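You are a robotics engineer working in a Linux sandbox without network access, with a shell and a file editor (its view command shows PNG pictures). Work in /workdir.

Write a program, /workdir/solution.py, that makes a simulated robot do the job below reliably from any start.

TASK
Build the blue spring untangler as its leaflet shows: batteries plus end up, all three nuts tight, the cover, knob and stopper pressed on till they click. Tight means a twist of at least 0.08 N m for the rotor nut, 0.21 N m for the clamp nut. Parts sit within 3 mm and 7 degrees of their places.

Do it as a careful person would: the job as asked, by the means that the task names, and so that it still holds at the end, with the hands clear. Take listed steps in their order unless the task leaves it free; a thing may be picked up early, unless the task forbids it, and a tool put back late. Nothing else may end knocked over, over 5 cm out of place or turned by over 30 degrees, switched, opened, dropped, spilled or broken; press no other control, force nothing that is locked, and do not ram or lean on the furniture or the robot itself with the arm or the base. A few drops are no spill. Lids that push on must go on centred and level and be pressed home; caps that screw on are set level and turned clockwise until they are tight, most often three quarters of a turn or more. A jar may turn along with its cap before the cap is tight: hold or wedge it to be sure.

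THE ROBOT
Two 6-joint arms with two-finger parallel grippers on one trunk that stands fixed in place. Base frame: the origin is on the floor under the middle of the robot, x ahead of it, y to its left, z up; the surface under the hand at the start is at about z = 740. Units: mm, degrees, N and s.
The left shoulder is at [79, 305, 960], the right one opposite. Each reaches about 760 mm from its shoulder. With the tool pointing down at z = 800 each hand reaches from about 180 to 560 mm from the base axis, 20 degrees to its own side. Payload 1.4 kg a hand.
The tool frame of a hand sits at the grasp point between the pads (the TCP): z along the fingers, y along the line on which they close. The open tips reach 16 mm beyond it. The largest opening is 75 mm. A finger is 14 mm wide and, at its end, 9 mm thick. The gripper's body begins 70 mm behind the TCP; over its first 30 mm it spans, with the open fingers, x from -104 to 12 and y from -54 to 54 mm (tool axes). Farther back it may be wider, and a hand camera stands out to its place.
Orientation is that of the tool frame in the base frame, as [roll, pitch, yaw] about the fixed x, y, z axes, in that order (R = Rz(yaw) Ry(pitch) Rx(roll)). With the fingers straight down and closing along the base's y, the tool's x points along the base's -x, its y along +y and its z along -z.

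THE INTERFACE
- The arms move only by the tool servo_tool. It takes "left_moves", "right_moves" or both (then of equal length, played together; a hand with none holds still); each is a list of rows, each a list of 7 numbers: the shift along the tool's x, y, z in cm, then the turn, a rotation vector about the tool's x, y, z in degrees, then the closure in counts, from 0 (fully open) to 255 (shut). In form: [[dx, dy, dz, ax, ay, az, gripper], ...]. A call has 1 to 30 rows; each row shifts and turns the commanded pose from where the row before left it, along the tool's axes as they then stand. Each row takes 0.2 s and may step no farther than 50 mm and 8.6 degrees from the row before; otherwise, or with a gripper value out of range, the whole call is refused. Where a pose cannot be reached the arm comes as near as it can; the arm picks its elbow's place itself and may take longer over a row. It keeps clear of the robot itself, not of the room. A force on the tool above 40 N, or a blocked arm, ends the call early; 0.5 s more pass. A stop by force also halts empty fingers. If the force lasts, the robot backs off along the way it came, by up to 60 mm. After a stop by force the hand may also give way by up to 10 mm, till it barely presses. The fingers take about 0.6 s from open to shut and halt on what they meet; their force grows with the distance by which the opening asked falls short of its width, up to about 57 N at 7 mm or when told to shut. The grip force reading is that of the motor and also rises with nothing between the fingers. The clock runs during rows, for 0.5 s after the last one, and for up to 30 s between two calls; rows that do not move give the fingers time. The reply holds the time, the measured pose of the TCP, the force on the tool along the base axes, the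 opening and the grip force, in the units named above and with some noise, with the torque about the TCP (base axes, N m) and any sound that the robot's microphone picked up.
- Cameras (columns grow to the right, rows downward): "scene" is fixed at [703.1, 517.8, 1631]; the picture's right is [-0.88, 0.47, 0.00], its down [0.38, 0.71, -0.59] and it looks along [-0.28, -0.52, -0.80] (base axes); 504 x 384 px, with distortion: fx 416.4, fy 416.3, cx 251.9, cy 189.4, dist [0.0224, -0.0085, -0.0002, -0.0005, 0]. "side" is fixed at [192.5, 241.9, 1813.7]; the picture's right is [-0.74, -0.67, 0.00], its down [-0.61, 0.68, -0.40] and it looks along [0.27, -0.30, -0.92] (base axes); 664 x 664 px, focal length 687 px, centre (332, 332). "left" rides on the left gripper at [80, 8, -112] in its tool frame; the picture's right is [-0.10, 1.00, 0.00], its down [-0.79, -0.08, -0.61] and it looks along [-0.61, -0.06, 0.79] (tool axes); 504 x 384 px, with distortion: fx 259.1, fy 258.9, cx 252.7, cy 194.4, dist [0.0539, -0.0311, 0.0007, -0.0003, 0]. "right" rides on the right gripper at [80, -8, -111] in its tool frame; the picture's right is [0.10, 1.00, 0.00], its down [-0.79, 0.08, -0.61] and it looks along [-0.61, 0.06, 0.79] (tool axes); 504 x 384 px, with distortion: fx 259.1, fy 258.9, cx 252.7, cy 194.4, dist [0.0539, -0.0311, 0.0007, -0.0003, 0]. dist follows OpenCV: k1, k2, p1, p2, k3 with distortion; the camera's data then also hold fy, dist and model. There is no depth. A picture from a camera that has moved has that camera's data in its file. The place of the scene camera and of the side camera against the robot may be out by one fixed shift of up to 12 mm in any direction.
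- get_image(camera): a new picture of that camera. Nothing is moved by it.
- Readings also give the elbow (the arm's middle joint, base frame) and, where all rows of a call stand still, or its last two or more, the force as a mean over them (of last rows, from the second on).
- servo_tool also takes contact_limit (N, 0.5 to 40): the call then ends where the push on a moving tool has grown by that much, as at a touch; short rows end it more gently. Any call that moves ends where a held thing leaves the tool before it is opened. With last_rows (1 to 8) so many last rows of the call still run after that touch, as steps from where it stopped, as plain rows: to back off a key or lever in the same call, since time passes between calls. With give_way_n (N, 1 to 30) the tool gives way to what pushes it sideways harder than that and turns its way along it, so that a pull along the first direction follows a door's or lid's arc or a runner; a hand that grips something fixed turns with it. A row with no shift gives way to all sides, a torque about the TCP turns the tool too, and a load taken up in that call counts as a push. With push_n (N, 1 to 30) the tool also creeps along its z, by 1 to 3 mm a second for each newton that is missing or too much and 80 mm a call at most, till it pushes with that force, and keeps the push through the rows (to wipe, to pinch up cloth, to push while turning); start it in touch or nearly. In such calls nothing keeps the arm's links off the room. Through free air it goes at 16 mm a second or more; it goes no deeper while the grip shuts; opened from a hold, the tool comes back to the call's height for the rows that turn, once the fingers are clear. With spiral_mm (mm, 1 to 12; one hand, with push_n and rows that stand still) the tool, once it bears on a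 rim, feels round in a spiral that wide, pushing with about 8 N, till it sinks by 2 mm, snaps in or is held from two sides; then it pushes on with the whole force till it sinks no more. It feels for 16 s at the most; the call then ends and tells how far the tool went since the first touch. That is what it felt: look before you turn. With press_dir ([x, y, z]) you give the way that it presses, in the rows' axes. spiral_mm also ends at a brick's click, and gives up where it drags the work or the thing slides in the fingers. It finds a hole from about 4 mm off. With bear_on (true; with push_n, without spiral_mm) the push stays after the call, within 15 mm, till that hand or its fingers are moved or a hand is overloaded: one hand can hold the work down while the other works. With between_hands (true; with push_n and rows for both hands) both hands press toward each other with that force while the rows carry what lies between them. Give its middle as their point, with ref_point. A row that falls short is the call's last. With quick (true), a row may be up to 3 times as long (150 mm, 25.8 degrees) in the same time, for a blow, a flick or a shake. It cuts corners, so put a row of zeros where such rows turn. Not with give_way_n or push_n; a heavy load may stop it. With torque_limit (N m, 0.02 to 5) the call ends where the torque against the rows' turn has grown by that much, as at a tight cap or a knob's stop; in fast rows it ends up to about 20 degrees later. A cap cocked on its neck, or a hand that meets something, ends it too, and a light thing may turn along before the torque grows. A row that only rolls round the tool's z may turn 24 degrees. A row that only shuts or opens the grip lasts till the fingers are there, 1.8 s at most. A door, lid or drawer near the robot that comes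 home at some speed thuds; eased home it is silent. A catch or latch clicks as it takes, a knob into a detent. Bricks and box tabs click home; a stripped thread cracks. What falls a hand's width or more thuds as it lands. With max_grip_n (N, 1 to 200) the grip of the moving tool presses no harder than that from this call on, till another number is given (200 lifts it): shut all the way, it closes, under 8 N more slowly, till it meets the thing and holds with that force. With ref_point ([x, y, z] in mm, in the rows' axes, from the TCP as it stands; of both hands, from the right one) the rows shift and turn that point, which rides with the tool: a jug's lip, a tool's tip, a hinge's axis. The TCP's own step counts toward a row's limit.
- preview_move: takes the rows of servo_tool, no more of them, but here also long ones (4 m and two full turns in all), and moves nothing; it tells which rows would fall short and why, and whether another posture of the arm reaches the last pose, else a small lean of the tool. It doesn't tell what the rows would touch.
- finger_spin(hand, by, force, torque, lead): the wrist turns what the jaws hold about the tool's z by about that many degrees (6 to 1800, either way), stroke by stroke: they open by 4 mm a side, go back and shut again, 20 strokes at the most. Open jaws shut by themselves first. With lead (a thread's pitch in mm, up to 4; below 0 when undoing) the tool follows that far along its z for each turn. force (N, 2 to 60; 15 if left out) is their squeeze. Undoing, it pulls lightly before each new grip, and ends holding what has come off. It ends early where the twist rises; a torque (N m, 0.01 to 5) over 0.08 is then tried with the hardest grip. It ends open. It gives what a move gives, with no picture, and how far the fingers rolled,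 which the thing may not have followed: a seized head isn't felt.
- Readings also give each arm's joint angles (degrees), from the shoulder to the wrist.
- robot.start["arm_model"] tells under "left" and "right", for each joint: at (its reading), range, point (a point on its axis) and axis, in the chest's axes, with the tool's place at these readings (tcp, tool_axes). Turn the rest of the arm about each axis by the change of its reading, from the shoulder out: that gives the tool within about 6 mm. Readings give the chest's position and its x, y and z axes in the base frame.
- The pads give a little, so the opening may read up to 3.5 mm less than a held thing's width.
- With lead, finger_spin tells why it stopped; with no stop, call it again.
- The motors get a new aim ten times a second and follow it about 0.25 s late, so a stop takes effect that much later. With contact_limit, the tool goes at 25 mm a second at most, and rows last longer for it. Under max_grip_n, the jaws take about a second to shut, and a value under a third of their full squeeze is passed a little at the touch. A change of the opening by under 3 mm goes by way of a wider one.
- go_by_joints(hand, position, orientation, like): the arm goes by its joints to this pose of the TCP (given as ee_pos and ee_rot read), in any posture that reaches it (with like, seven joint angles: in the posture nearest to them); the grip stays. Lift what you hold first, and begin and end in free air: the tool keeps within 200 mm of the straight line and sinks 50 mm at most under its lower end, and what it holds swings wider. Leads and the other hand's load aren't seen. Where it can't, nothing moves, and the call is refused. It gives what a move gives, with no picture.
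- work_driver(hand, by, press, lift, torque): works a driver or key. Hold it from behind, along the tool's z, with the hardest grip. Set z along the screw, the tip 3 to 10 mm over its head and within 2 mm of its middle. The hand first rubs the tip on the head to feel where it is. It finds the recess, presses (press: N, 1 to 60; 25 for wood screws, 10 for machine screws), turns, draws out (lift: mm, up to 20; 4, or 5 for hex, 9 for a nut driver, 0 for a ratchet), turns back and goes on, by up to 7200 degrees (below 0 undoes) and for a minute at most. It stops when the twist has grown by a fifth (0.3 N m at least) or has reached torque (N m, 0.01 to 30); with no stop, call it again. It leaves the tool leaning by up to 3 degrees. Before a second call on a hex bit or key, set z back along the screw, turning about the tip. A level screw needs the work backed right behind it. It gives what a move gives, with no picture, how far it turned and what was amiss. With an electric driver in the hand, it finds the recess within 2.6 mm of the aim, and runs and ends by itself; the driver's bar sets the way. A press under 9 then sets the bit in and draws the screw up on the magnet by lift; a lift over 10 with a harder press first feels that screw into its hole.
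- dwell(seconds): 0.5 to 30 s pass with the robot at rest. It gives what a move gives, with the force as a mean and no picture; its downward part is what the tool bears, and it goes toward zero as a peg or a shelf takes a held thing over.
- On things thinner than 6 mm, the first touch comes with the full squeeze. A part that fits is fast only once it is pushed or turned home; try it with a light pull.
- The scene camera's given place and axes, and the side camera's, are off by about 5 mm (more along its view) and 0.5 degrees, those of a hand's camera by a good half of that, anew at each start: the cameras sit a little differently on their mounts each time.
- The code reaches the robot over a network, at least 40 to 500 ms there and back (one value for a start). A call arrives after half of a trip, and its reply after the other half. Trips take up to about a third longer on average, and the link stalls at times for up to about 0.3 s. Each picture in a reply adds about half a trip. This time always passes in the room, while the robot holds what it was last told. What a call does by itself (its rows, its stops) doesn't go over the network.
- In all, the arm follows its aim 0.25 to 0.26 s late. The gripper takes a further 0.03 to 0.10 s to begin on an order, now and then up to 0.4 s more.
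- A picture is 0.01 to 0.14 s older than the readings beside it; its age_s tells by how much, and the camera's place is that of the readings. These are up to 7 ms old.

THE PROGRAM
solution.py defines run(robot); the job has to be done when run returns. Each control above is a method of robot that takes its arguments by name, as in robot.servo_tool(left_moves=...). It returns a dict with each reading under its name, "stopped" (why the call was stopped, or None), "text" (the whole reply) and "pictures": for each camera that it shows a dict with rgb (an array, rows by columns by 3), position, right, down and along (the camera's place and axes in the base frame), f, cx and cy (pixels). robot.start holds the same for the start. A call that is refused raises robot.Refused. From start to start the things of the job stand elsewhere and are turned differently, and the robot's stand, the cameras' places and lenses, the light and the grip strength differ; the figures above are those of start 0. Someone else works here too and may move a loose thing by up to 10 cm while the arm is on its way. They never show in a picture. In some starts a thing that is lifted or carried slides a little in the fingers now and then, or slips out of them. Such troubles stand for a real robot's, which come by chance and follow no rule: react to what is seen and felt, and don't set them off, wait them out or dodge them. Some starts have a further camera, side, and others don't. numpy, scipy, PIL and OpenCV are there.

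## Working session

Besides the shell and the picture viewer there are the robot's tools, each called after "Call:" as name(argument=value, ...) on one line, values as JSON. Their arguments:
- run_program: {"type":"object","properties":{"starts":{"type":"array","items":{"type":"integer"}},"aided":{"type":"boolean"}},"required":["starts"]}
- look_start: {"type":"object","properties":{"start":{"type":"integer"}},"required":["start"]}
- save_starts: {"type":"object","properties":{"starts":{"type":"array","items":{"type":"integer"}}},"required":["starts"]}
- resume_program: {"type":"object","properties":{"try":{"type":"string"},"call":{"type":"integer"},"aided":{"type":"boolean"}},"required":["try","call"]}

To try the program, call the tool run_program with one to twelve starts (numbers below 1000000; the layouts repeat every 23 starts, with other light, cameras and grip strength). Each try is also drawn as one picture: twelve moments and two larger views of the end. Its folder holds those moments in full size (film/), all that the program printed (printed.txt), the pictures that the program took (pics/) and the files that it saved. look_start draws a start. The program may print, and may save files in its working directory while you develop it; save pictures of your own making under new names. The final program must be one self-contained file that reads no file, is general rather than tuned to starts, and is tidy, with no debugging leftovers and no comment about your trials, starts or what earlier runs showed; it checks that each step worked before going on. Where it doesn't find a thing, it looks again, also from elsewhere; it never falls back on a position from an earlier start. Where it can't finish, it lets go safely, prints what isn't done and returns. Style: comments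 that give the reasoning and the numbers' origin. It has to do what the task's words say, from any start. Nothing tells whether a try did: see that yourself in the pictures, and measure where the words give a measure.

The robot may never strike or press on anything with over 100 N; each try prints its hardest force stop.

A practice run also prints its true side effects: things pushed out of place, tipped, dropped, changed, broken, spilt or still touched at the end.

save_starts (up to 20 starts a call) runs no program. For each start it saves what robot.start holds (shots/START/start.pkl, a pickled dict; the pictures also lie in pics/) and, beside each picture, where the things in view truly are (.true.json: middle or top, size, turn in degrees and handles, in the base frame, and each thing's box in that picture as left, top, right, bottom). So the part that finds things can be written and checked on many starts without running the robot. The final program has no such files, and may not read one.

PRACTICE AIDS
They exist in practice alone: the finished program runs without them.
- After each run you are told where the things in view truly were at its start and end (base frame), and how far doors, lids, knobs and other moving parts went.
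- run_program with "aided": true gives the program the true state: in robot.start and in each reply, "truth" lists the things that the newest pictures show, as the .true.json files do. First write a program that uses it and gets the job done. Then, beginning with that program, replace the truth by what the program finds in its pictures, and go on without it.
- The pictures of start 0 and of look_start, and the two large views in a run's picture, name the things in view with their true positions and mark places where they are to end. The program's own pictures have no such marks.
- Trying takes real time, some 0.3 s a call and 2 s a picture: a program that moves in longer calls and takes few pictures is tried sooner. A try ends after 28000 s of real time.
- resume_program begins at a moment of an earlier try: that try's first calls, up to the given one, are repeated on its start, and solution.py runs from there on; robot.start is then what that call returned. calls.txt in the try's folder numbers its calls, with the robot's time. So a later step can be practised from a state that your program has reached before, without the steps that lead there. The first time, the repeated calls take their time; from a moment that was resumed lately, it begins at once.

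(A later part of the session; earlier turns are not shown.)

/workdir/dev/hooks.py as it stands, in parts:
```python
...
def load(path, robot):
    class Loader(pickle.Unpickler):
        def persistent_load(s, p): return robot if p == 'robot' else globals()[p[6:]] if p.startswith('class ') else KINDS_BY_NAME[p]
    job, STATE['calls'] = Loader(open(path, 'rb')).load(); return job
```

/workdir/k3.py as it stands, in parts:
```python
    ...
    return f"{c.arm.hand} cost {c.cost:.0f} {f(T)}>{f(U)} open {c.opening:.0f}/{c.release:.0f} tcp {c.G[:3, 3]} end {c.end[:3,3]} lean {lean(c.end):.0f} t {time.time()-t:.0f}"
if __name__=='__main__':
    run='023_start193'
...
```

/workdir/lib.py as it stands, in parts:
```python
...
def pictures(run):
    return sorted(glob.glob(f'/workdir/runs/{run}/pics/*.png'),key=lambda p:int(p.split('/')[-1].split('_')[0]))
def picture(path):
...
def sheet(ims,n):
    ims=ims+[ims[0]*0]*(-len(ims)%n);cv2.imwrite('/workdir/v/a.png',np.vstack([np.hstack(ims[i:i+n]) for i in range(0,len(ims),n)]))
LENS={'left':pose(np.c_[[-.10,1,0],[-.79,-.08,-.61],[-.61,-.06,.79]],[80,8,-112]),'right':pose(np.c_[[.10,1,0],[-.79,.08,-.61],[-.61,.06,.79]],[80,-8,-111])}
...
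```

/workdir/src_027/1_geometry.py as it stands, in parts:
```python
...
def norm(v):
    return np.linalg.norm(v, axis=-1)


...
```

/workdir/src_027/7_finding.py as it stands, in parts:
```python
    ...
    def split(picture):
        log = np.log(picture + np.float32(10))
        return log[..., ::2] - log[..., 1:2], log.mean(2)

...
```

```bash
cd /workdir && awk '/do drum/{f=1} /do chute/{f=0} f' runs/023_start186/log.txt | cut -c1-260 | grep -v settle | head -70
```

```text
 697  1871s do drum
 697  1871s  inspect drum
 698  1876s   travel right  [-13.   48.1  73.   19.   17.2  75.8] miss 6.4
 699  1876s     r base ok  sh 0.73 pr 0.54 n 130 d 417 dx [-1.7 -3.2 -4.5 -0.5  0.   0.2] sd [1.7 1.5 1.9 0.3 0.3 0.3]
 700  1883s   travel right  [-14.1  54.   74.8   2.9  -8.5 -67.7] miss 4.9
 701  1883s     prove drum 0.83 [ 178.2 -282.    -2. ] lean 0.7 yaw 17.9 | err [ 3.  -2.4 -2.2] true tilt 0 yaw 18
 701  1883s  plan drum drum drum right cost 4 -13/46>69/46 open 70/70 tcp [-5.2  3.  55. ] final False cpu 448
 701  1883s    aside right cost 4 -13/46>69/46 open 70/70 tcp [-5.2  3.  55. ] [-99.4 304.7   0. ]
 701  1883s  shift_aside drum 
 701  1883s   take drum 
 703  1904s    travel right   [-10.4  60.6  38.1  31.2  -2.3  -0.7] miss 2.1
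 704  1904s      r part ok  sh 1.00 pr 0.97 n 110 d 234 dx [ 1.1 -1.8  1.  -0.5 -0.1 -0.1] sd [3.1 3.  1.4 0.6 0.6 2. ] -> [ 178.7 -282.3    0.1] lean 0.3 yaw 17.9 | err [ 3.6 -2.9 -0.1] true tilt 0 yaw 18
 708  1915s      r part ok  sh 0.84 pr 0.79 n 525 d 167 dx [ 0.1 -0.1 -1.6  0.   0.6 -0.2] sd [1.9 2.3 0.9 0.5 0.5 1.9] -> [ 178.9 -282.4   -0.3] lean 0.5 yaw 17.7 | err [ 4.  -2.9 -0.5] true tilt 0 yaw 18
 711  1921s      r part ok  sh 0.81 pr 0.75 n 515 d 158 dx [-0.2  0.5 -0.8 -0.1  0.1 -0.1] sd [1.3 2.1 0.6 0.2 0.2 0.4] -> [ 178.7 -282.4   -0.5] lean 0.6 yaw 17.6 | err [ 3.9 -2.8 -0.7] true tilt 0 yaw 18
 712  1923s    grip 0 w 53.0 force 27.4
 714  1927s      r part ok  sh 0.78 pr 0.74 n 508 d 157 dx [-0.2 -0.5  0.5 -0.1  0.3 -0.7] sd [2.2 1.5 1.5 1.3 1.8 4.1] -> [ 180.1 -283.4   50.6] lean 0.7 yaw 16.9 | err [ 3.2 -3.8 -1.6] true tilt 0 yaw 18
 714  1927s   set_down  70.0
 716  1937s     park left 
 718  1954s    travel right   [48.9 46.7 79.8  5.  14.6 15.7] miss 3.1
 719  1954s      r part ok  sh 0.87 pr 0.80 n 510 d 157 dx [-0.2  0.6  0.1 -0.2 -0.1  0.7] sd [1.6 0.9 1.  0.8 1.3 0.4] -> [-100.9  301.8   36.8] lean 0.7 yaw 100.6 | err [0.1 3.9 4.6] true tilt 1 yaw 101
 721  1959s    bear   [-95.5 308.2   4.8] lean 0.4 yaw 100.1 w 53.0 F [-0.5, -0.6, 1.4]
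 721  1959s    let_go 70.0
 723  1961s     grip 70 w 69.9 force 0.1
 724  1965s  inspect drum
 725  1973s   travel right  [58.  48.  64.5 37.4 -2.1 60.5] miss 2.1
 727  1986s    park right 
 728  1990s   travel left  [ -4.3   8.  130.6   5.9 -24.6   2.4] miss 3.4
 729  1990s     l base ok  sh 0.74 pr 0.68 n 730 d 510 dx [-1.7 -1.6 -4.3  0.2 -0.  -0.1] sd [2.2 1.7 1.9 0.3 0.3 0.3]
 729  1990s     prove drum 0.83 [-93.8 308.2   0.8] lean 0.3 yaw 100.2 | err [-1.1  1.4  0.6] true tilt 0 yaw 100
 729  1990s  plan drum drum drum right cost 5 39/30>-61/30 open 70/70 tcp [-1.5  2.6 56. ] final True cpu 474
 729  1990s  take drum 
 730  1998s    park left 
 733  2008s   travel right   [ 53.2  63.3  41.3  41.9  -7.7 -10.8] miss 2.4
 734  2008s     r part ok  sh 0.90 pr 0.81 n 455 d 200 dx [ 1.9 -1.1  4.9 -0.2 -1.  -0.3] sd [3.  3.  1.  0.6 0.6 2. ] -> [-93.4 309.9   1.6] lean 0.8 yaw 99.9 | err [-0.5  2.6  1.4] true tilt 0 yaw 100
 736  2012s     r part ok  sh 0.82 pr 0.75 n 455 d 179 dx [ 0.9 -0.3  1.5  0.   0.   0.1] sd [1.4 1.3 0.6 0.3 0.3 0.5] -> [-93.3 310.4   1.9] lean 0.8 yaw 99.9 | err [-0.4  3.1  1.7] true tilt 0 yaw 100
 740  2023s   SETBACK the right arm stays 6 mm from where it is sent
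 740  2023s  recover
 741  2023s   park left 
 744  2033s   park right 
 746  2040s   travel left  [-46.2  34.7  52.5  65.8   6.7 -44.1] miss 1.6
 747  2040s     l base ok  sh 0.79 pr 0.71 n 751 d 456 dx [-17.3 -15.9  -0.8   0.1   0.2  -1.1] sd [15.2 15.2  1.2  0.3  0.3  2. ]
 747  2040s  inspect drum
 748  2051s   travel left  [-13.5  42.4  71.2  67.1 -21.4 -55.2] miss 4.0
 749  2051s     l base ok  sh 0.80 pr 0.74 n 315 d 493 dx [-3.8  0.1 -0.7  0.1  0.   0.2] sd [2.9 2.7 2.  0.3 0.3 0.5]
 750  2062s    park left 
 751  2070s   travel right  [55.9 42.7 94.3 -5.4  6.  57.3] miss 2.9
 752  2070s     prove drum 0.72 [-93.6 309.4   0.3] lean 0.3 yaw -136.4 | err [-0.9  4.1  0.1] true tilt 0 yaw 100
 752  2070s  plan drum drum drum left cost 0 -57/10>79/10 open 70/70 tcp [ 0.2  1.  55. ] final False cpu 502
 752  2070s    aside left cost 0 -57/10>79/10 open 70/70 tcp [ 0.2  1.  55. ] [-86.9 363.9   0. ]
 752  2070s  shift_aside drum 
 752  2070s   take drum 
 754  2087s     park right 
 756  2093s    travel left   [-20.7  34.2  91.4  44.5  -6.5 -32.6] miss 2.9
 757  2093s      l base ok  sh 0.81 pr 0.71 n 60 d 462 dx [-1.5  1.1 -1.8  0.1  0.1 -0. ] sd [2.8 2.1 1.7 0.3 0.3 0.4]
 757  2093s      l part ok  sh 0.89 pr 0.83 n 410 d 218 dx [ 1.1  1.8  1.   0.5 -0.4  0. ] sd [2.7 2.7 0.9 0.5 0.6 2. ] -> [-92.8 307.2   0.5] lean 0.6 yaw -136.4 | err [-1.   2.6  0.3] true tilt 0 yaw 100
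 759  2097s      l base ok  sh 0.84 pr 0.75 n 25 d 450 dx [ 1.1  1.5 -0.8  0.   0.   0.1] sd [1.9 1.8 1.3 0.2 0.2 0.3]
 759  2097s      l part ok  sh 0.88 pr 0.82 n 440 d 194 dx [ 0.4  0.  -0.   0.1 -0.   0.2] sd [1.  0.7 0.6 0.2 0.3 1.4] -> [-92.9 306.9   0.5] lean 0.6 yaw -136.1 | err [-1.   2.5  0.3] true tilt 0 yaw 100
 761  2100s      l part ok  sh 0.89 pr 0.79 n 445 d 180 dx [ 0.9  0.1 -0.2 -0.  -0.  -0.3] sd [1.4 0.8 0.5 0.2 0.2 1.1] -> [-92.9 306.9   0.5] lean 0.6 yaw -136.3 | err [-1.1  2.5  0.3] true tilt 0 yaw 100
 763  2105s    grip 0 w 52.9 force 27.4
 765  2108s      l base ok  sh 0.78 pr 0.67 n 55 d 460 dx [ 0.9  0.6  0.4 -0.  -0.1  0.1] sd [2.4 2.1 1.4 0.2 0.2 0.4]
 765  2108s      l part ok  sh 0.84 pr 0.76 n 429 d 179 dx [ 0.  -0.1  0.5  0.1  0.  -5.9] sd [1.1 2.4 1.5 2.  1.  4.1] -> [-91.7 307.1  43.7] lean 0.8 yaw -142.1 | err [-0.8  2.8  0.5] true tilt 0 yaw 100
 765  2108s   set_down  70.0
 767  2117s    travel left   [-9.2 31.8 95.4 51.9  9.1 97.9] miss 1.7
 768  2117s      l part ok  sh 0.65 pr 0.61 n 441 d 178 dx [ 0.  -0.7  0.3 -0.2 -0.1 -0.5] sd [0.5 1.8 1.  1.5 0.4 1.4] -> [-88.1 359.3  43.7] lean 0.4 yaw -0.6 | err [-4.2 -4.1  0.5] true tilt 1 yaw -118
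 768  2117s      l part BAD sh 0.64 pr 0.61 n 438 d 178 dx [ 0.  -0.   0.  -0.  -0.   0.2] sd [1.4 7.5 5.  5.9 1.2 1.1] -> [-88.1 359.3  43.7] lean 0.4 yaw -0.6 | err [-4.2 -4.1  0.5] true tilt 1 yaw -118
 770  2123s    bear   [-87.  364.4   0.9] lean 0.3 yaw 0.1 w 52.9 F [2.7, 0.1, -0.7]
 770  2123s    let_go 70.0
 772  2125s     grip 70 w 69.8 force 0.1
 773  2129s  inspect drum
 774  2135s   travel left  [-15.3  25.7  96.9  51.8  18.3  86.5] miss 2.6
```

```bash
cd /workdir && ls runs/027_start224/pics | head -12; ls runs/027_start224/pics | tail -6; cat runs/027_start224/pics/$(ls runs/027_start224/pics | grep json | tail -1); grep -c get_image runs/027_start224/calls.txt; cat runs/027_start224/printed.txt | head -3; grep -n -i "click" runs/027_start224/calls.txt | head
```

```text
000_left.json
000_left.png
000_right.json
000_right.png
000_scene.json
000_scene.png
000_side.json
000_side.png
004_left.json
004_left.png
007_left.json
007_left.png
996_left.json
996_left.png
997_right.json
997_right.png
999_left.json
999_left.png
{"position": [409.1, 100.1, 988.8], "right": [0.649, 0.2851, 0.7054], "down": [-0.6856, -0.1825, 0.7047], "along": [0.3297, -0.9409, 0.077], "f": 259.1, "cx": 252.7, "cy": 194.4, "fy": 258.9, "dist": [0.0539, -0.0311, 0.0007, -0.0003, 0], "model": "radial", "age_s": 0.127}311
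The battery is in its place.
The battery is in its place.
The speed knob has clicked home.
```

```bash
cd /workdir && cat > ck.py <<'EOF'
"""ck.py RUNGLOB what : crops of the program's own pictures round a point of the base"""
import sys,glob,json,numpy as np,cv2
BASES={l.split()[0]:l for l in open(sys.argv[1])}
def base(s):
    T=[t.split() for t in BASES[s].split(' ',1)[1].split(';')]
    return np.mean([[float(t[1]),float(t[2])] for t in T if t[0]=='cnut'],0)
def pics(run):
    out=[]
    for p in glob.glob(run+'/pics/*.png'):
        n,c=p.split('/')[-1][:-4].split('_')[:2]
        if c in('left','right') and int(n): out.append((int(n),p,json.load(open(p[:-4]+'.json'))))
    return sorted(out,key=lambda x:x[0])
def crop(p,d,P,R,S,tag):
    v=np.array(P)-d['position']; z=v@d['along']
    if z<60: return None
    u,w=d['cx']+d['f']*(v@d['right'])/z,d['cy']+d['f']*(v@d['down'])/z
    if not(25<u<480 and 25<w<360): return None
    r=R*d['f']/z; k=S/2/r; upv=np.array([d['right'][2],d['down'][2]]); a=np.arctan2(upv[0],-upv[1]); c,s=np.cos(a)*k,np.sin(a)*k
    M=np.array([[c,s,0],[-s,c,0]]); M[:,2]=S/2-M[:,:2]@[u,w]
    im=cv2.warpAffine((255*(cv2.imread(p)/255.)**.65).astype('uint8'),M,(S,S),flags=cv2.INTER_CUBIC)
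    cv2.putText(im,tag,(3,14),0,.5,(0,255,255),1,cv2.LINE_AA); return im
def sheet(ims,n):
    ims=ims+[ims[0]*0]*(-len(ims)%n);cv2.imwrite('/workdir/v/a.png',np.vstack([np.hstack(ims[i:i+n]) for i in range(0,len(ims),n)]))
if __name__=='__main__':
    what=sys.argv[3]; ims=[]
    for run in sorted(glob.glob(sys.argv[2])):
        s=run.split('start')[1]; b=base(s); P=pics(run)
        if what=='end':
            got=[x for x in (crop(p,d,[*b,880],75,320,f'{s} #{n}') for n,p,d in P[-8:]) if x is not None][-2:]
            ims+=got+[np.zeros((320,320,3),'uint8')]*(2-len(got))
    sheet(ims,int(sys.argv[4]))
EOF
python3 ck.py ends27.txt 'runs/027_start*' end 5; for r in runs/027_*; do echo $r $(ls $r/pics/*.png | sed 's/.*\///' | sort -n | tail -4) $(wc -l < $r/calls.txt); done
```

```text
runs/027_start207 1185_left.png 1186_right.png 1188_left.png 1189_right.png 1130
runs/027_start208 1490_left.png 1491_right.png 1493_left.png 1494_right.png 1431
runs/027_start210 1209_right.png 1210_left.png 1212_right.png 1213_left.png 1149
runs/027_start212 1214_right.png 1215_left.png 1218_right.png 1219_left.png 1157
runs/027_start215 1201_left.png 1202_right.png 1204_left.png 1205_right.png 1147
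runs/027_start217 1182_left.png 1183_right.png 1185_left.png 1186_right.png 1124
runs/027_start219 1217_right.png 1218_left.png 1221_right.png 1222_left.png 1159
runs/027_start221 1220_right.png 1221_left.png 1224_right.png 1225_left.png 1163
runs/027_start224 1233_right.png 1234_left.png 1236_right.png 1237_left.png 1175
runs/027_start227 1067_right.png 1068_left.png 1071_right.png 1072_left.png 1014
```

View /workdir/v/a.png

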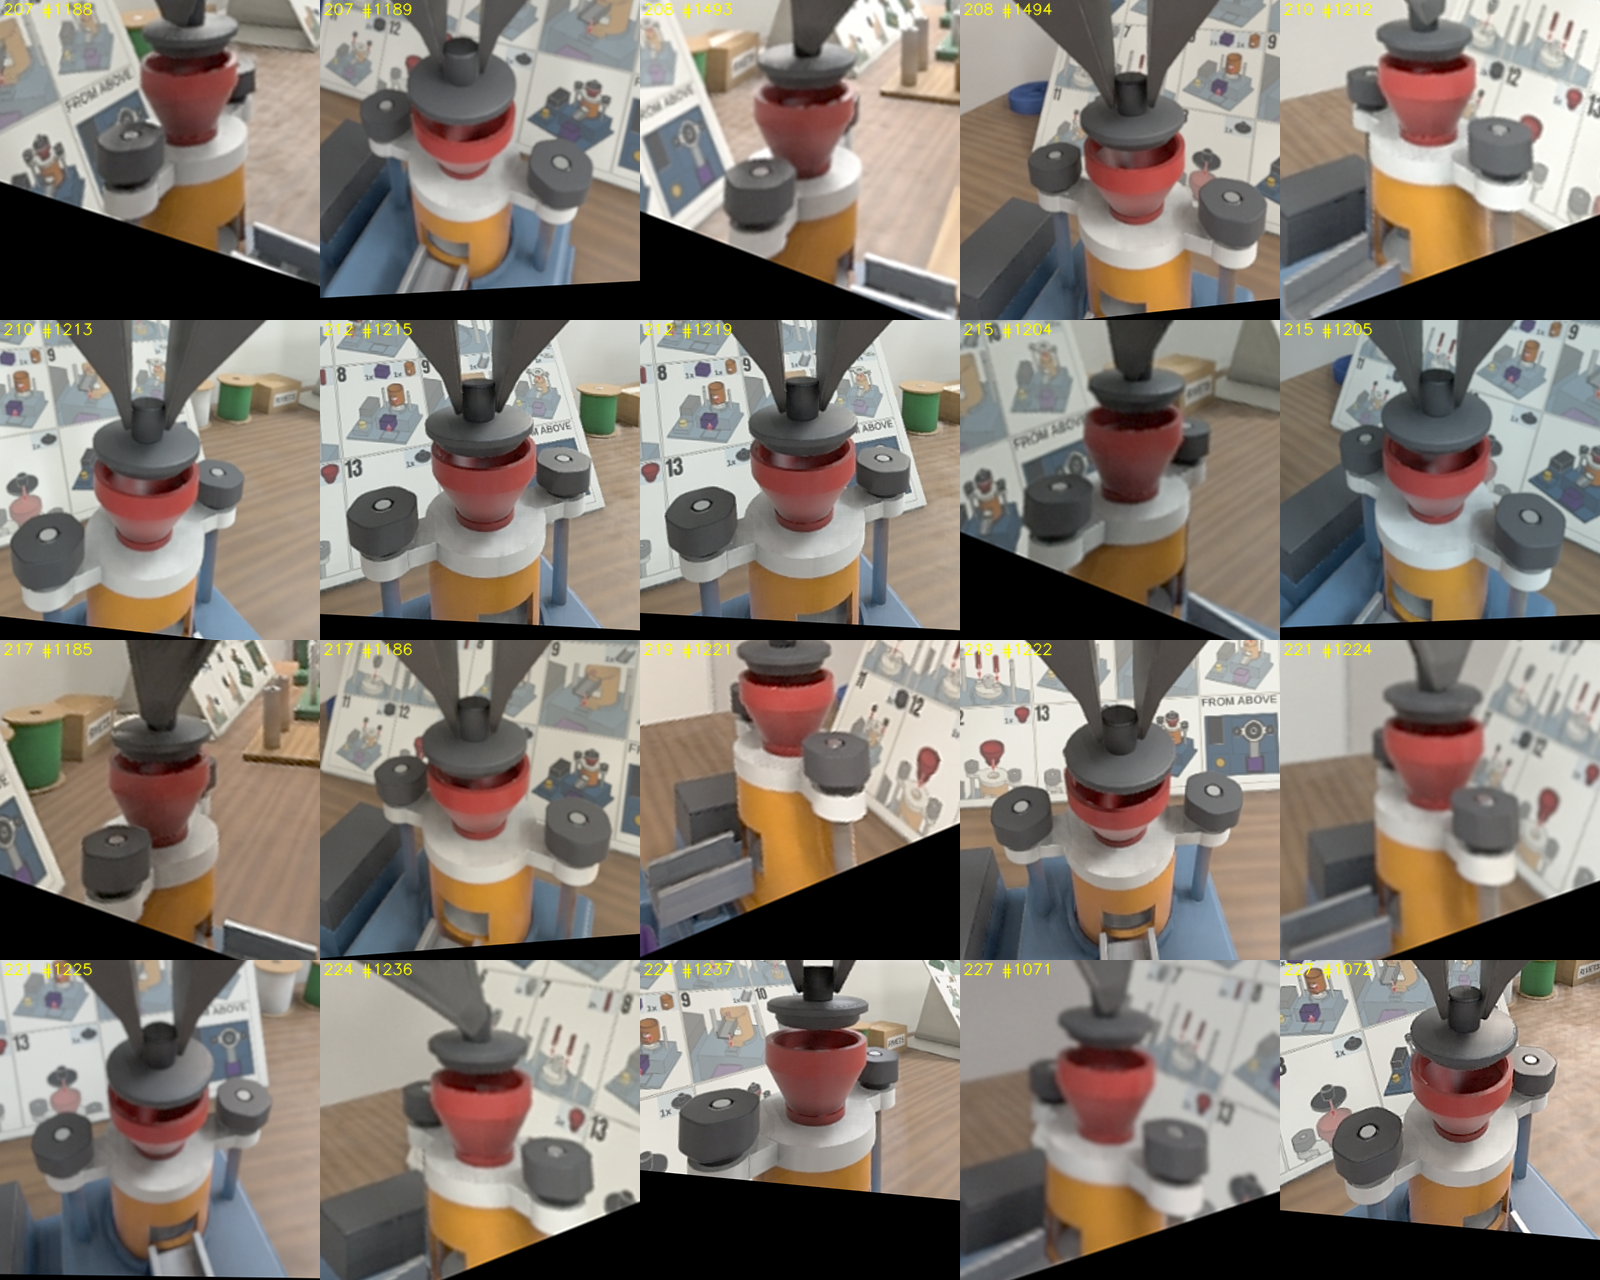

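```bash
cd /workdir && python3 - <<'EOF'
import sys; sys.argv=['x','ends27.txt']
exec(open('ck.py').read().split("if __name__")[0])
ims=[]
for run in sorted(glob.glob('runs/027_start*')):
    s=run.split('start')[1]; b=base(s); p=sorted(glob.glob(run+'/film/*.png'))[-1]; d=json.load(open(run+'/pics/000_scene.json'))
    im=cv2.imread(p); print(s,p,im.shape)
    ims.append(crop(p,d,[b[0]-20,b[1]+20,830],150,330,s))
sheet(ims,5)
EOF
```

```text
207 runs/027_start207/film/11_2817s.png (400, 640, 3)
208 runs/027_start208/film/11_3926s.png (400, 640, 3)
210 runs/027_start210/film/11_2958s.png (400, 640, 3)
212 runs/027_start212/film/11_3247s.png (400, 640, 3)
215 runs/027_start215/film/11_2838s.png (400, 640, 3)
217 runs/027_start217/film/11_3337s.png (400, 640, 3)
219 runs/027_start219/film/11_3073s.png (400, 640, 3)
221 runs/027_start221/film/11_3308s.png (400, 640, 3)
224 runs/027_start224/film/11_3156s.png (400, 640, 3)
227 runs/027_start227/film/11_2590s.png (400, 640, 3)
```

View /workdir/v/a.png

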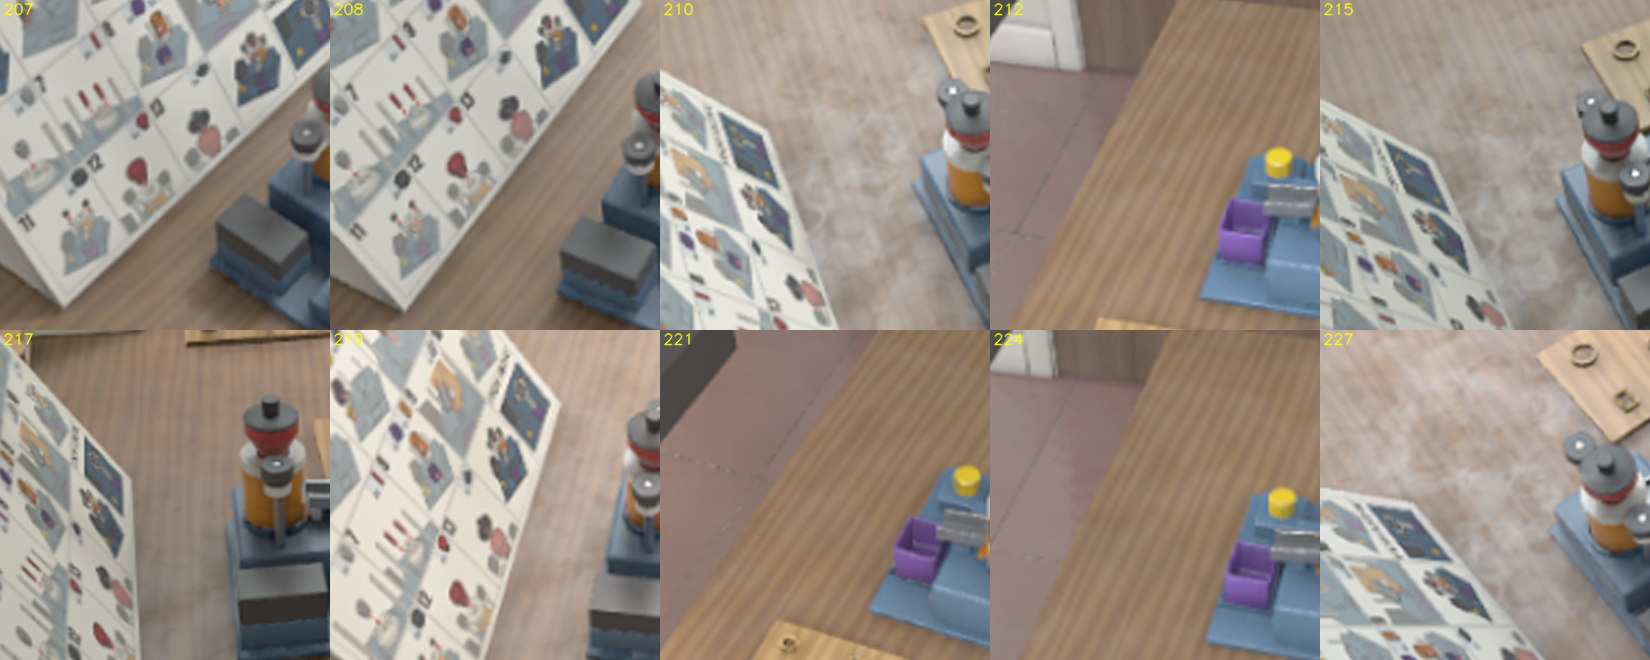

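```bash
cd /workdir && python3 - <<'EOF'
import sys; sys.argv=['x','ends27.txt']
exec(open('ck.py').read().split("if __name__")[0])
ims=[]
for run in sorted(glob.glob('runs/027_start*')):
    s=run.split('start')[1]; b=base(s); p=sorted(glob.glob(run+'/film/*.png'))[-1]; d=json.load(open(run+'/pics/000_scene.json'))
    k=400/384; d['f']*=k; d['cy']*=k; d['cx']=d['cx']*k+(640-504*k)/2
    ims.append(crop(p,d,[b[0]-20,b[1]+20,830],140,330,s))
sheet(ims,5)
EOF
```

```text
(no output)
```

View /workdir/v/a.png

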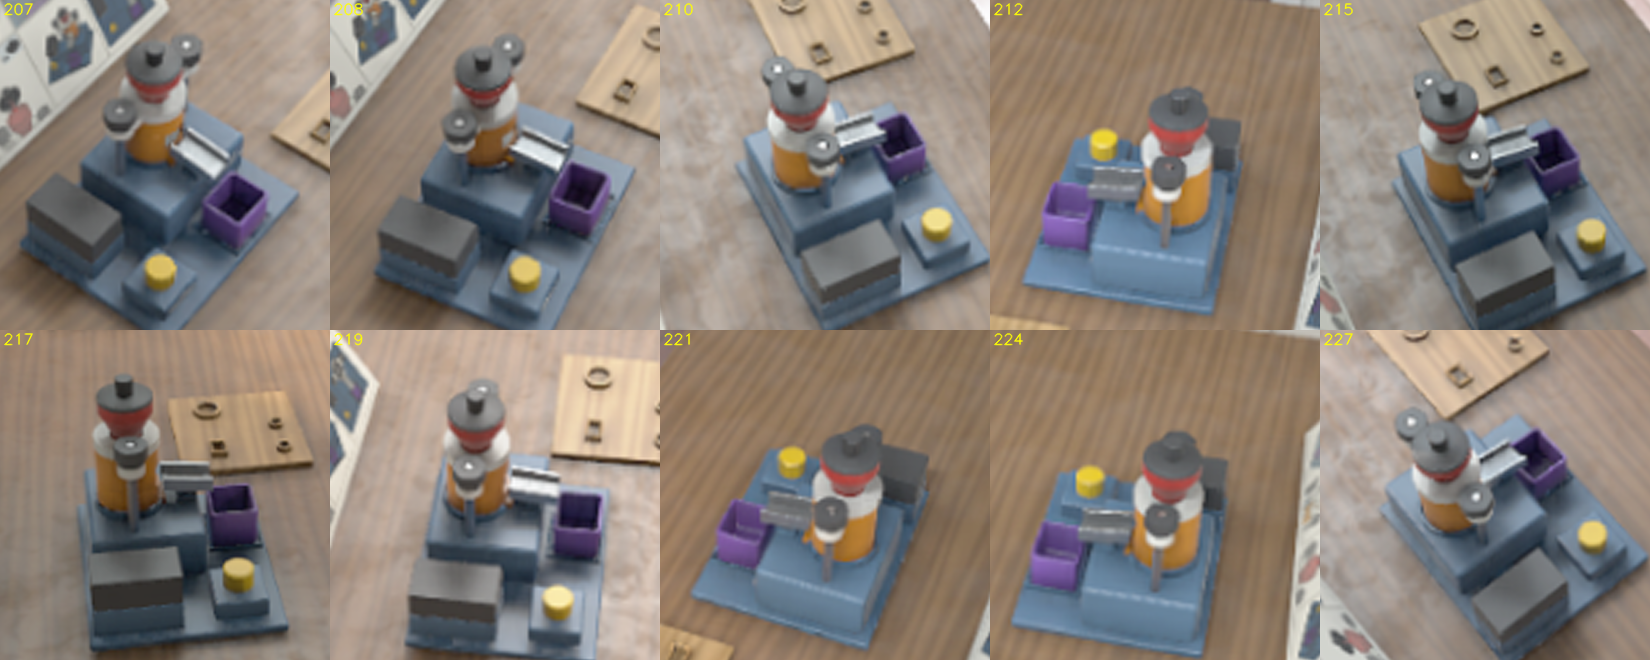

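```bash
cd /workdir && python3 - <<'EOF'
import sys; sys.argv=['x','ends27.txt']
exec(open('ck.py').read().split("if __name__")[0])
ims=[]
for run in sorted(glob.glob('runs/027_start*')):
    s=run.split('start')[1]; T=[t.split() for t in BASES[s].split(' ',1)[1].split(';')]
    c=[[float(t[1]),float(t[2])] for t in T if t[0]=='cover'][0]; got=[]
    for n,p,d in pics(run):
        if n>330: break
        dist=np.linalg.norm(np.array([*c,795])-d['position'])
        im=crop(p,d,[*c,795],60,300,f'{s} #{n}')
        if im is None or dist>420: continue
        h=cv2.cvtColor(im[60:240,40:260],cv2.COLOR_BGR2HSV); g=((h[...,0]>45)&(h[...,0]<88)&(h[...,1]>60)).sum()
        if g>150: got.append(im)
    ims+=([np.zeros((300,300,3),'uint8')]*2+got)[-2:]
sheet(ims,5)
EOF
```

```text
(no output)
```

View /workdir/v/a.png

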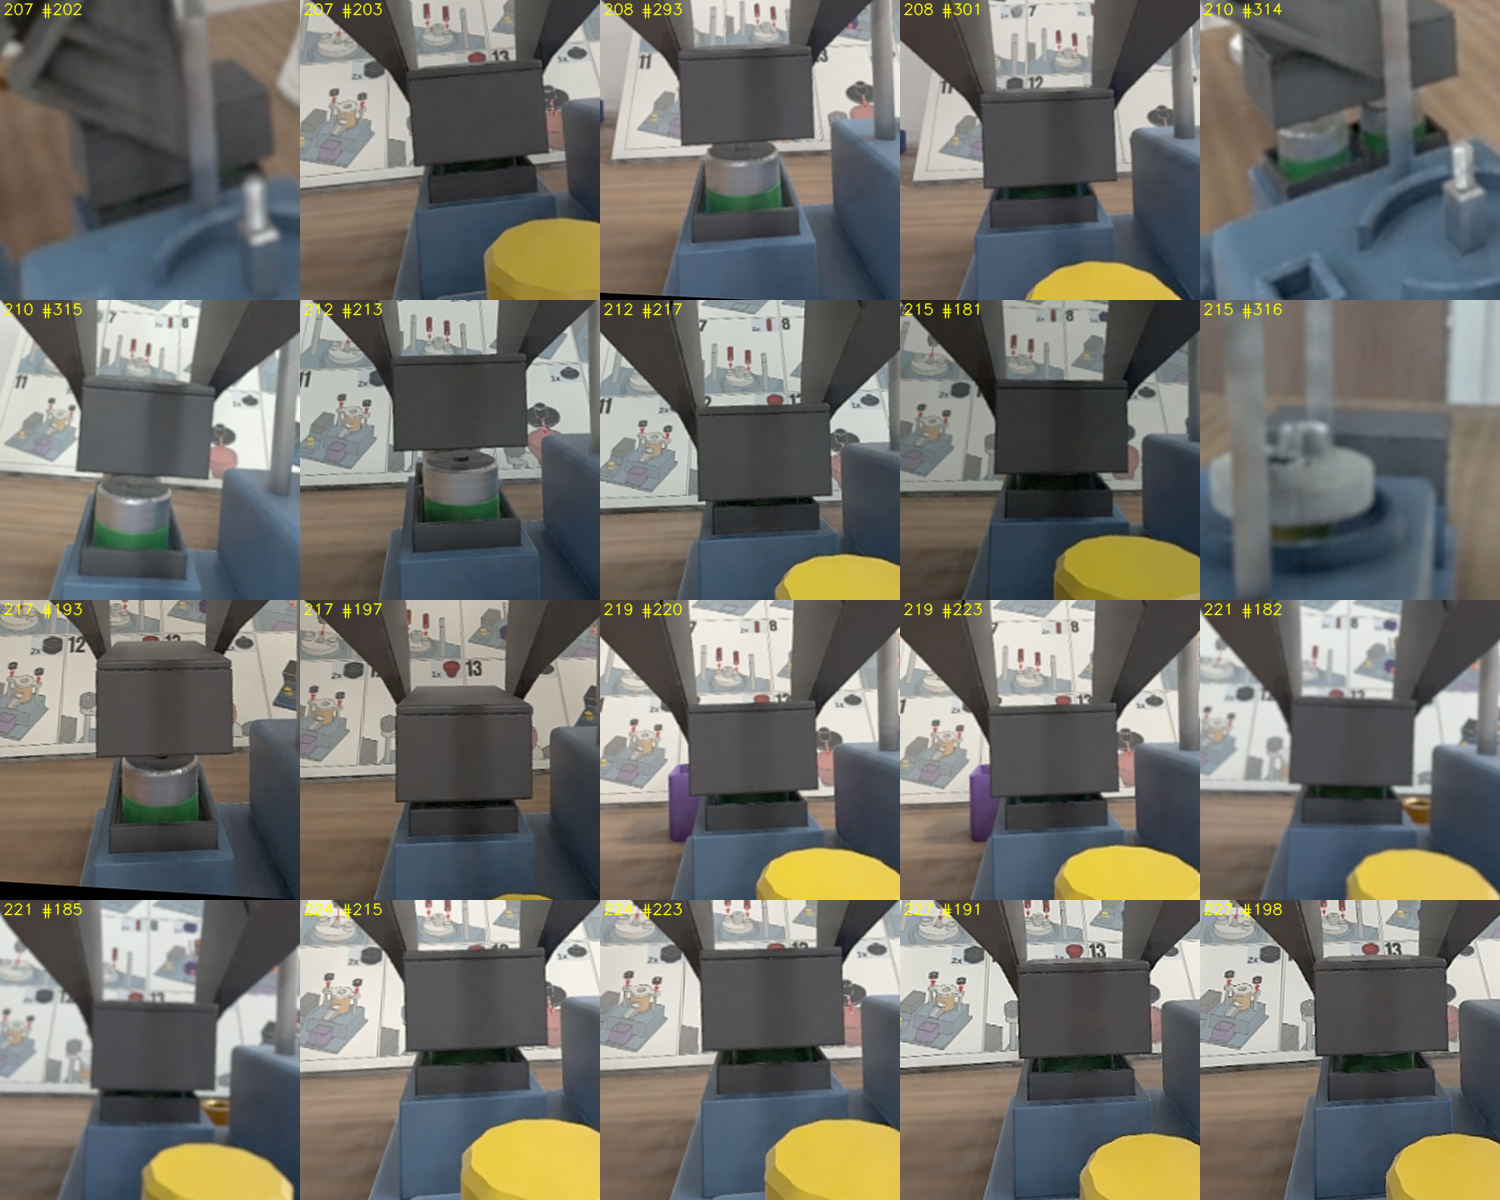

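```bash
cd /workdir && python3 - <<'EOF'
import sys; sys.argv=['x','ends27.txt']
exec(open('ck.py').read().split("if __name__")[0])
C={'207':202,'208':293,'210':314,'212':213,'215':181,'217':193,'219':220,'221':182,'224':215,'227':191}
ims=[];ims2=[]
for run in sorted(glob.glob('runs/027_start*')):
    s=run.split('start')[1]; T=[t.split() for t in BASES[s].split(' ',1)[1].split(';')]
    c=[[float(t[1]),float(t[2])] for t in T if t[0]=='cover'][0]; got=[]; P=pics(run)
    for n,p,d in P:
        if not C[s]-62<n<C[s]-8: continue
        v=np.array([*c,795])-d['position']; dist=np.linalg.norm(v)
        im=crop(p,d,[*c,795],60,300,f'{s} #{n}')
        if im is None or dist>520: continue
        h=cv2.cvtColor(im[60:240,40:260],cv2.COLOR_BGR2HSV); g=((h[...,0]>45)&(h[...,0]<88)&(h[...,1]>60)).sum()
        got.append((g/dist,im))
    got.sort(key=lambda x:-x[0]); ims.append(got[0][1])
    b=base(s); got=[]
    for n,p,d in P:
        if not 400<n<1050: continue
        v=np.array([*b,825])-d['position']; dist=np.linalg.norm(v)
        im=crop(p,d,[*b,822],48,300,f'{s} #{n}')
        if im is None or dist>400: continue
        h=cv2.cvtColor(im[40:260,40:260],cv2.COLOR_BGR2HSV); red=(((h[...,0]<6)|(h[...,0]>172))&(h[...,1]>110)).sum(); org=((h[...,0]>11)&(h[...,0]<24)&(h[...,1]>150)).sum()
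        if org>6000: break
        if red>1200: got.append((n,red,im))
    got=[g for g in got if g[0]>got[-1][0]-70]
    ims2.append(max(got,key=lambda g:g[1])[2] if got else ims[0]*0)
sheet(ims+ims2,5)
EOF
```

```text
(no output)
```

View /workdir/v/a.png

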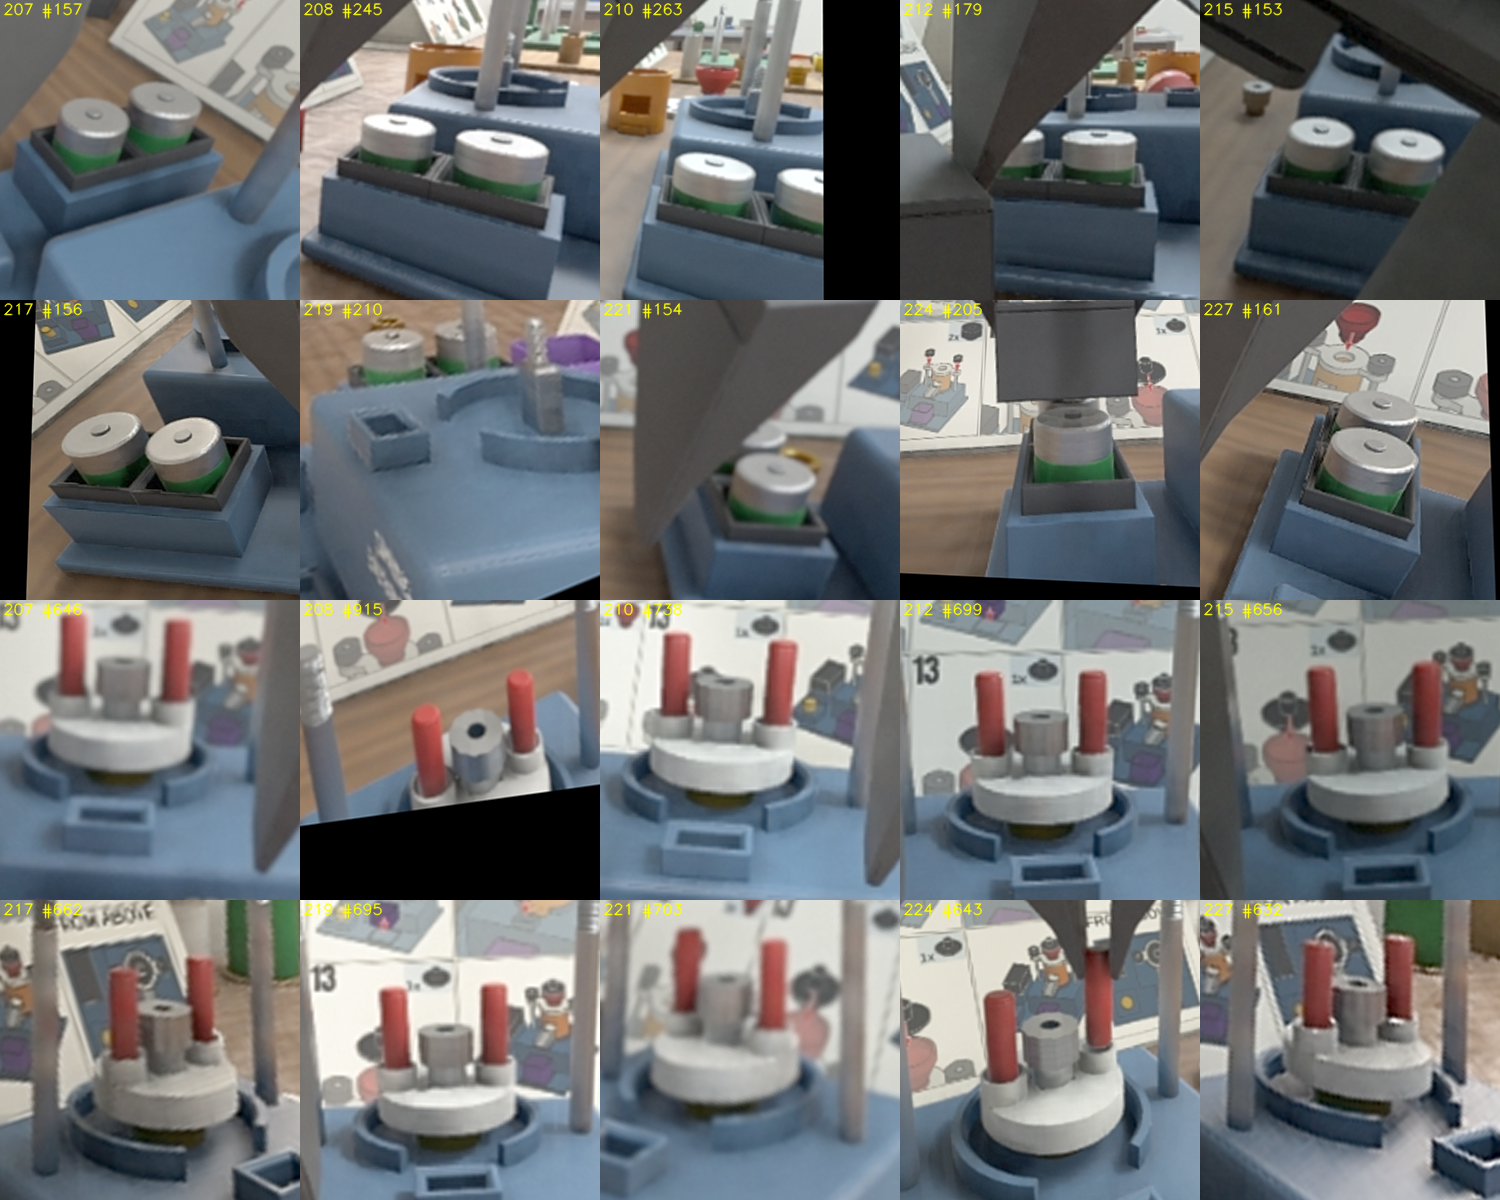

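```bash
cd /workdir && python3 - <<'EOF'
import sys; sys.argv=['x','ends27.txt']
exec(open('ck.py').read().split("if __name__")[0])
run='runs/027_start208'; b=base('208'); ims=[]
P=[x for x in pics(run) if 305<x[0]<620]
print([x[0] for x in P])
for n,p,d in P[::2]:
    im=cv2.resize((255*(cv2.imread(p)/255.)**.7).astype('uint8'),(200,152),interpolation=cv2.INTER_AREA)[::-1,::-1].copy(); cv2.putText(im,f"{n}{p.split('_')[-1][0]}",(3,14),0,.5,(0,255,255),1,cv2.LINE_AA); ims.append(im)
sheet(ims,9)
EOF
```

```text
[306, 307, 317, 320, 325, 327, 331, 340, 342, 344, 346, 350, 353, 357, 360, 363, 364, 369, 370, 374, 375, 379, 380, 382, 383, 391, 392, 395, 397, 400, 402, 407, 411, 414, 421, 423, 427, 429, 432, 435, 439, 440, 442, 443, 446, 447, 451, 452, 454, 455, 457, 458, 464, 465, 467, 468, 470, 471, 480, 481, 483, 484, 489, 490, 493, 494, 505, 513, 516, 518, 520, 525, 529, 532, 541, 544, 547, 549, 551, 557, 560, 561, 566, 567, 571, 572, 578, 579, 581, 584, 588, 590, 593, 596, 599, 600, 604, 605, 611, 612, 616]
```

View /workdir/v/a.png

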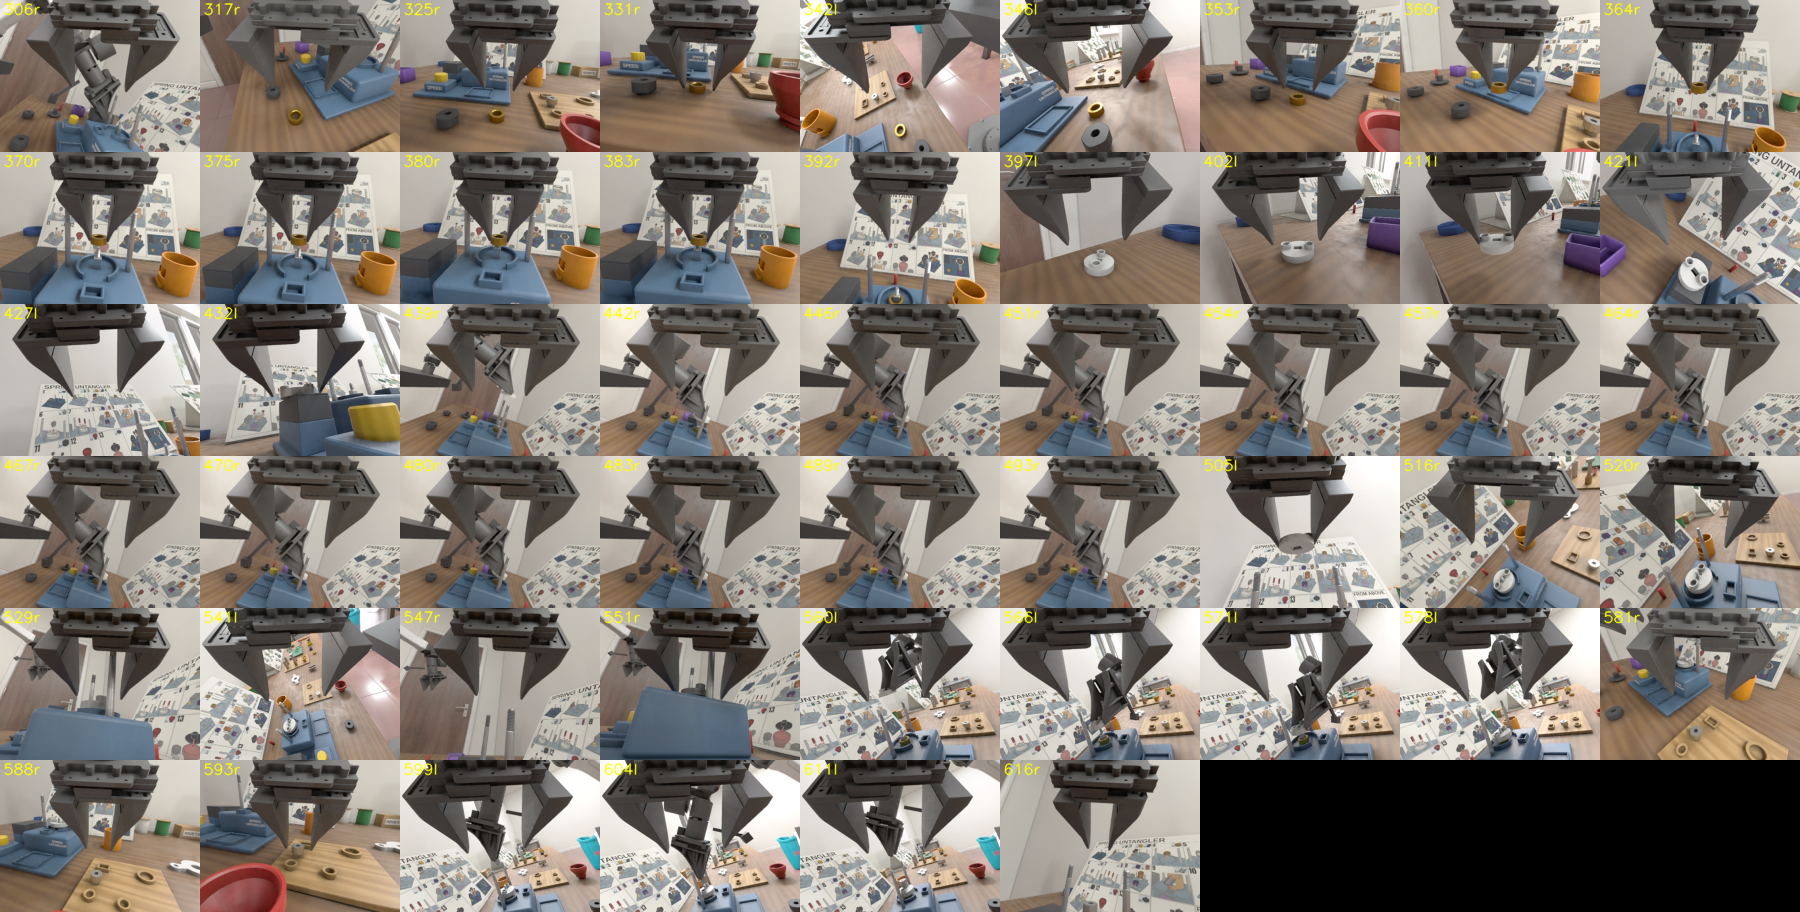

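```bash
cd /workdir && python3 - <<'EOF'
import sys; sys.argv=['x','ends27.txt']
exec(open('ck.py').read().split("if __name__")[0])
run='runs/027_start208'; b=base('208'); ims=[]
P=[x for x in pics(run) if 596<x[0]<905]
print([(x[0],x[1].split('_')[-1][0]) for x in P])
for n,p,d in P:
    im=crop(p,d,[*b,825],70,200,f"{n}{p.split('_')[-1][0]}")
    if im is not None: ims.append(im)
sheet(ims[:54],9)
EOF
awk '$1>560 && $1<860 && $4!="servo_tool" && $4!="get_image"' runs/027_start208/calls.txt | tr '\n' ';'
```

```text
[(599, 'l'), (600, 'r'), (604, 'l'), (605, 'r'), (611, 'l'), (612, 'r'), (616, 'r'), (620, 'r'), (650, 'r'), (680, 'r'), (701, 'r'), (714, 'r'), (728, 'r'), (742, 'l'), (746, 'r'), (749, 'r'), (767, 'r'), (773, 'r'), (775, 'l'), (780, 'r'), (783, 'r'), (804, 'l'), (806, 'l'), (810, 'r'), (813, 'r'), (815, 'r'), (818, 'r'), (821, 'r'), (824, 'l'), (825, 'r'), (827, 'l'), (828, 'r'), (833, 'l'), (834, 'r'), (840, 'l'), (841, 'r'), (843, 'r'), (845, 'l'), (849, 'r'), (852, 'r'), (857, 'r'), (865, 'r'), (868, 'r'), (878, 'l'), (882, 'r'), (885, 'r'), (887, 'r'), (890, 'r'), (897, 'r'), (901, 'l'), (902, 'r')]
562 1555.4 s go_by_joints;565 1561.4 s go_by_joints;577 1601.5 s go_by_joints;580 1607.8 s go_by_joints;594 1652.1 s go_by_joints;602 1677.6 s go_by_joints;609 1698.3 s go_by_joints;623 1741.5 s go_by_joints;627 1752.5 s go_by_joints;644 1808.8 s go_by_joints;656 1847.1 s go_by_joints;665 1877.3 s go_by_joints;670 1888.9 s go_by_joints;677 1900.6 s go_by_joints;678 1901.5 s go_by_joints;685 1931.1 s go_by_joints;688 1938.7 s go_by_joints;691 1944.8 s go_by_joints;709 1974.7 s go_by_joints;718 2036.1 s go_by_joints;751 2130.2 s go_by_joints;786 2224.1 s go_by_joints;821 2326.3 s go_by_joints;858 2422.4 s go_by_joints;
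```

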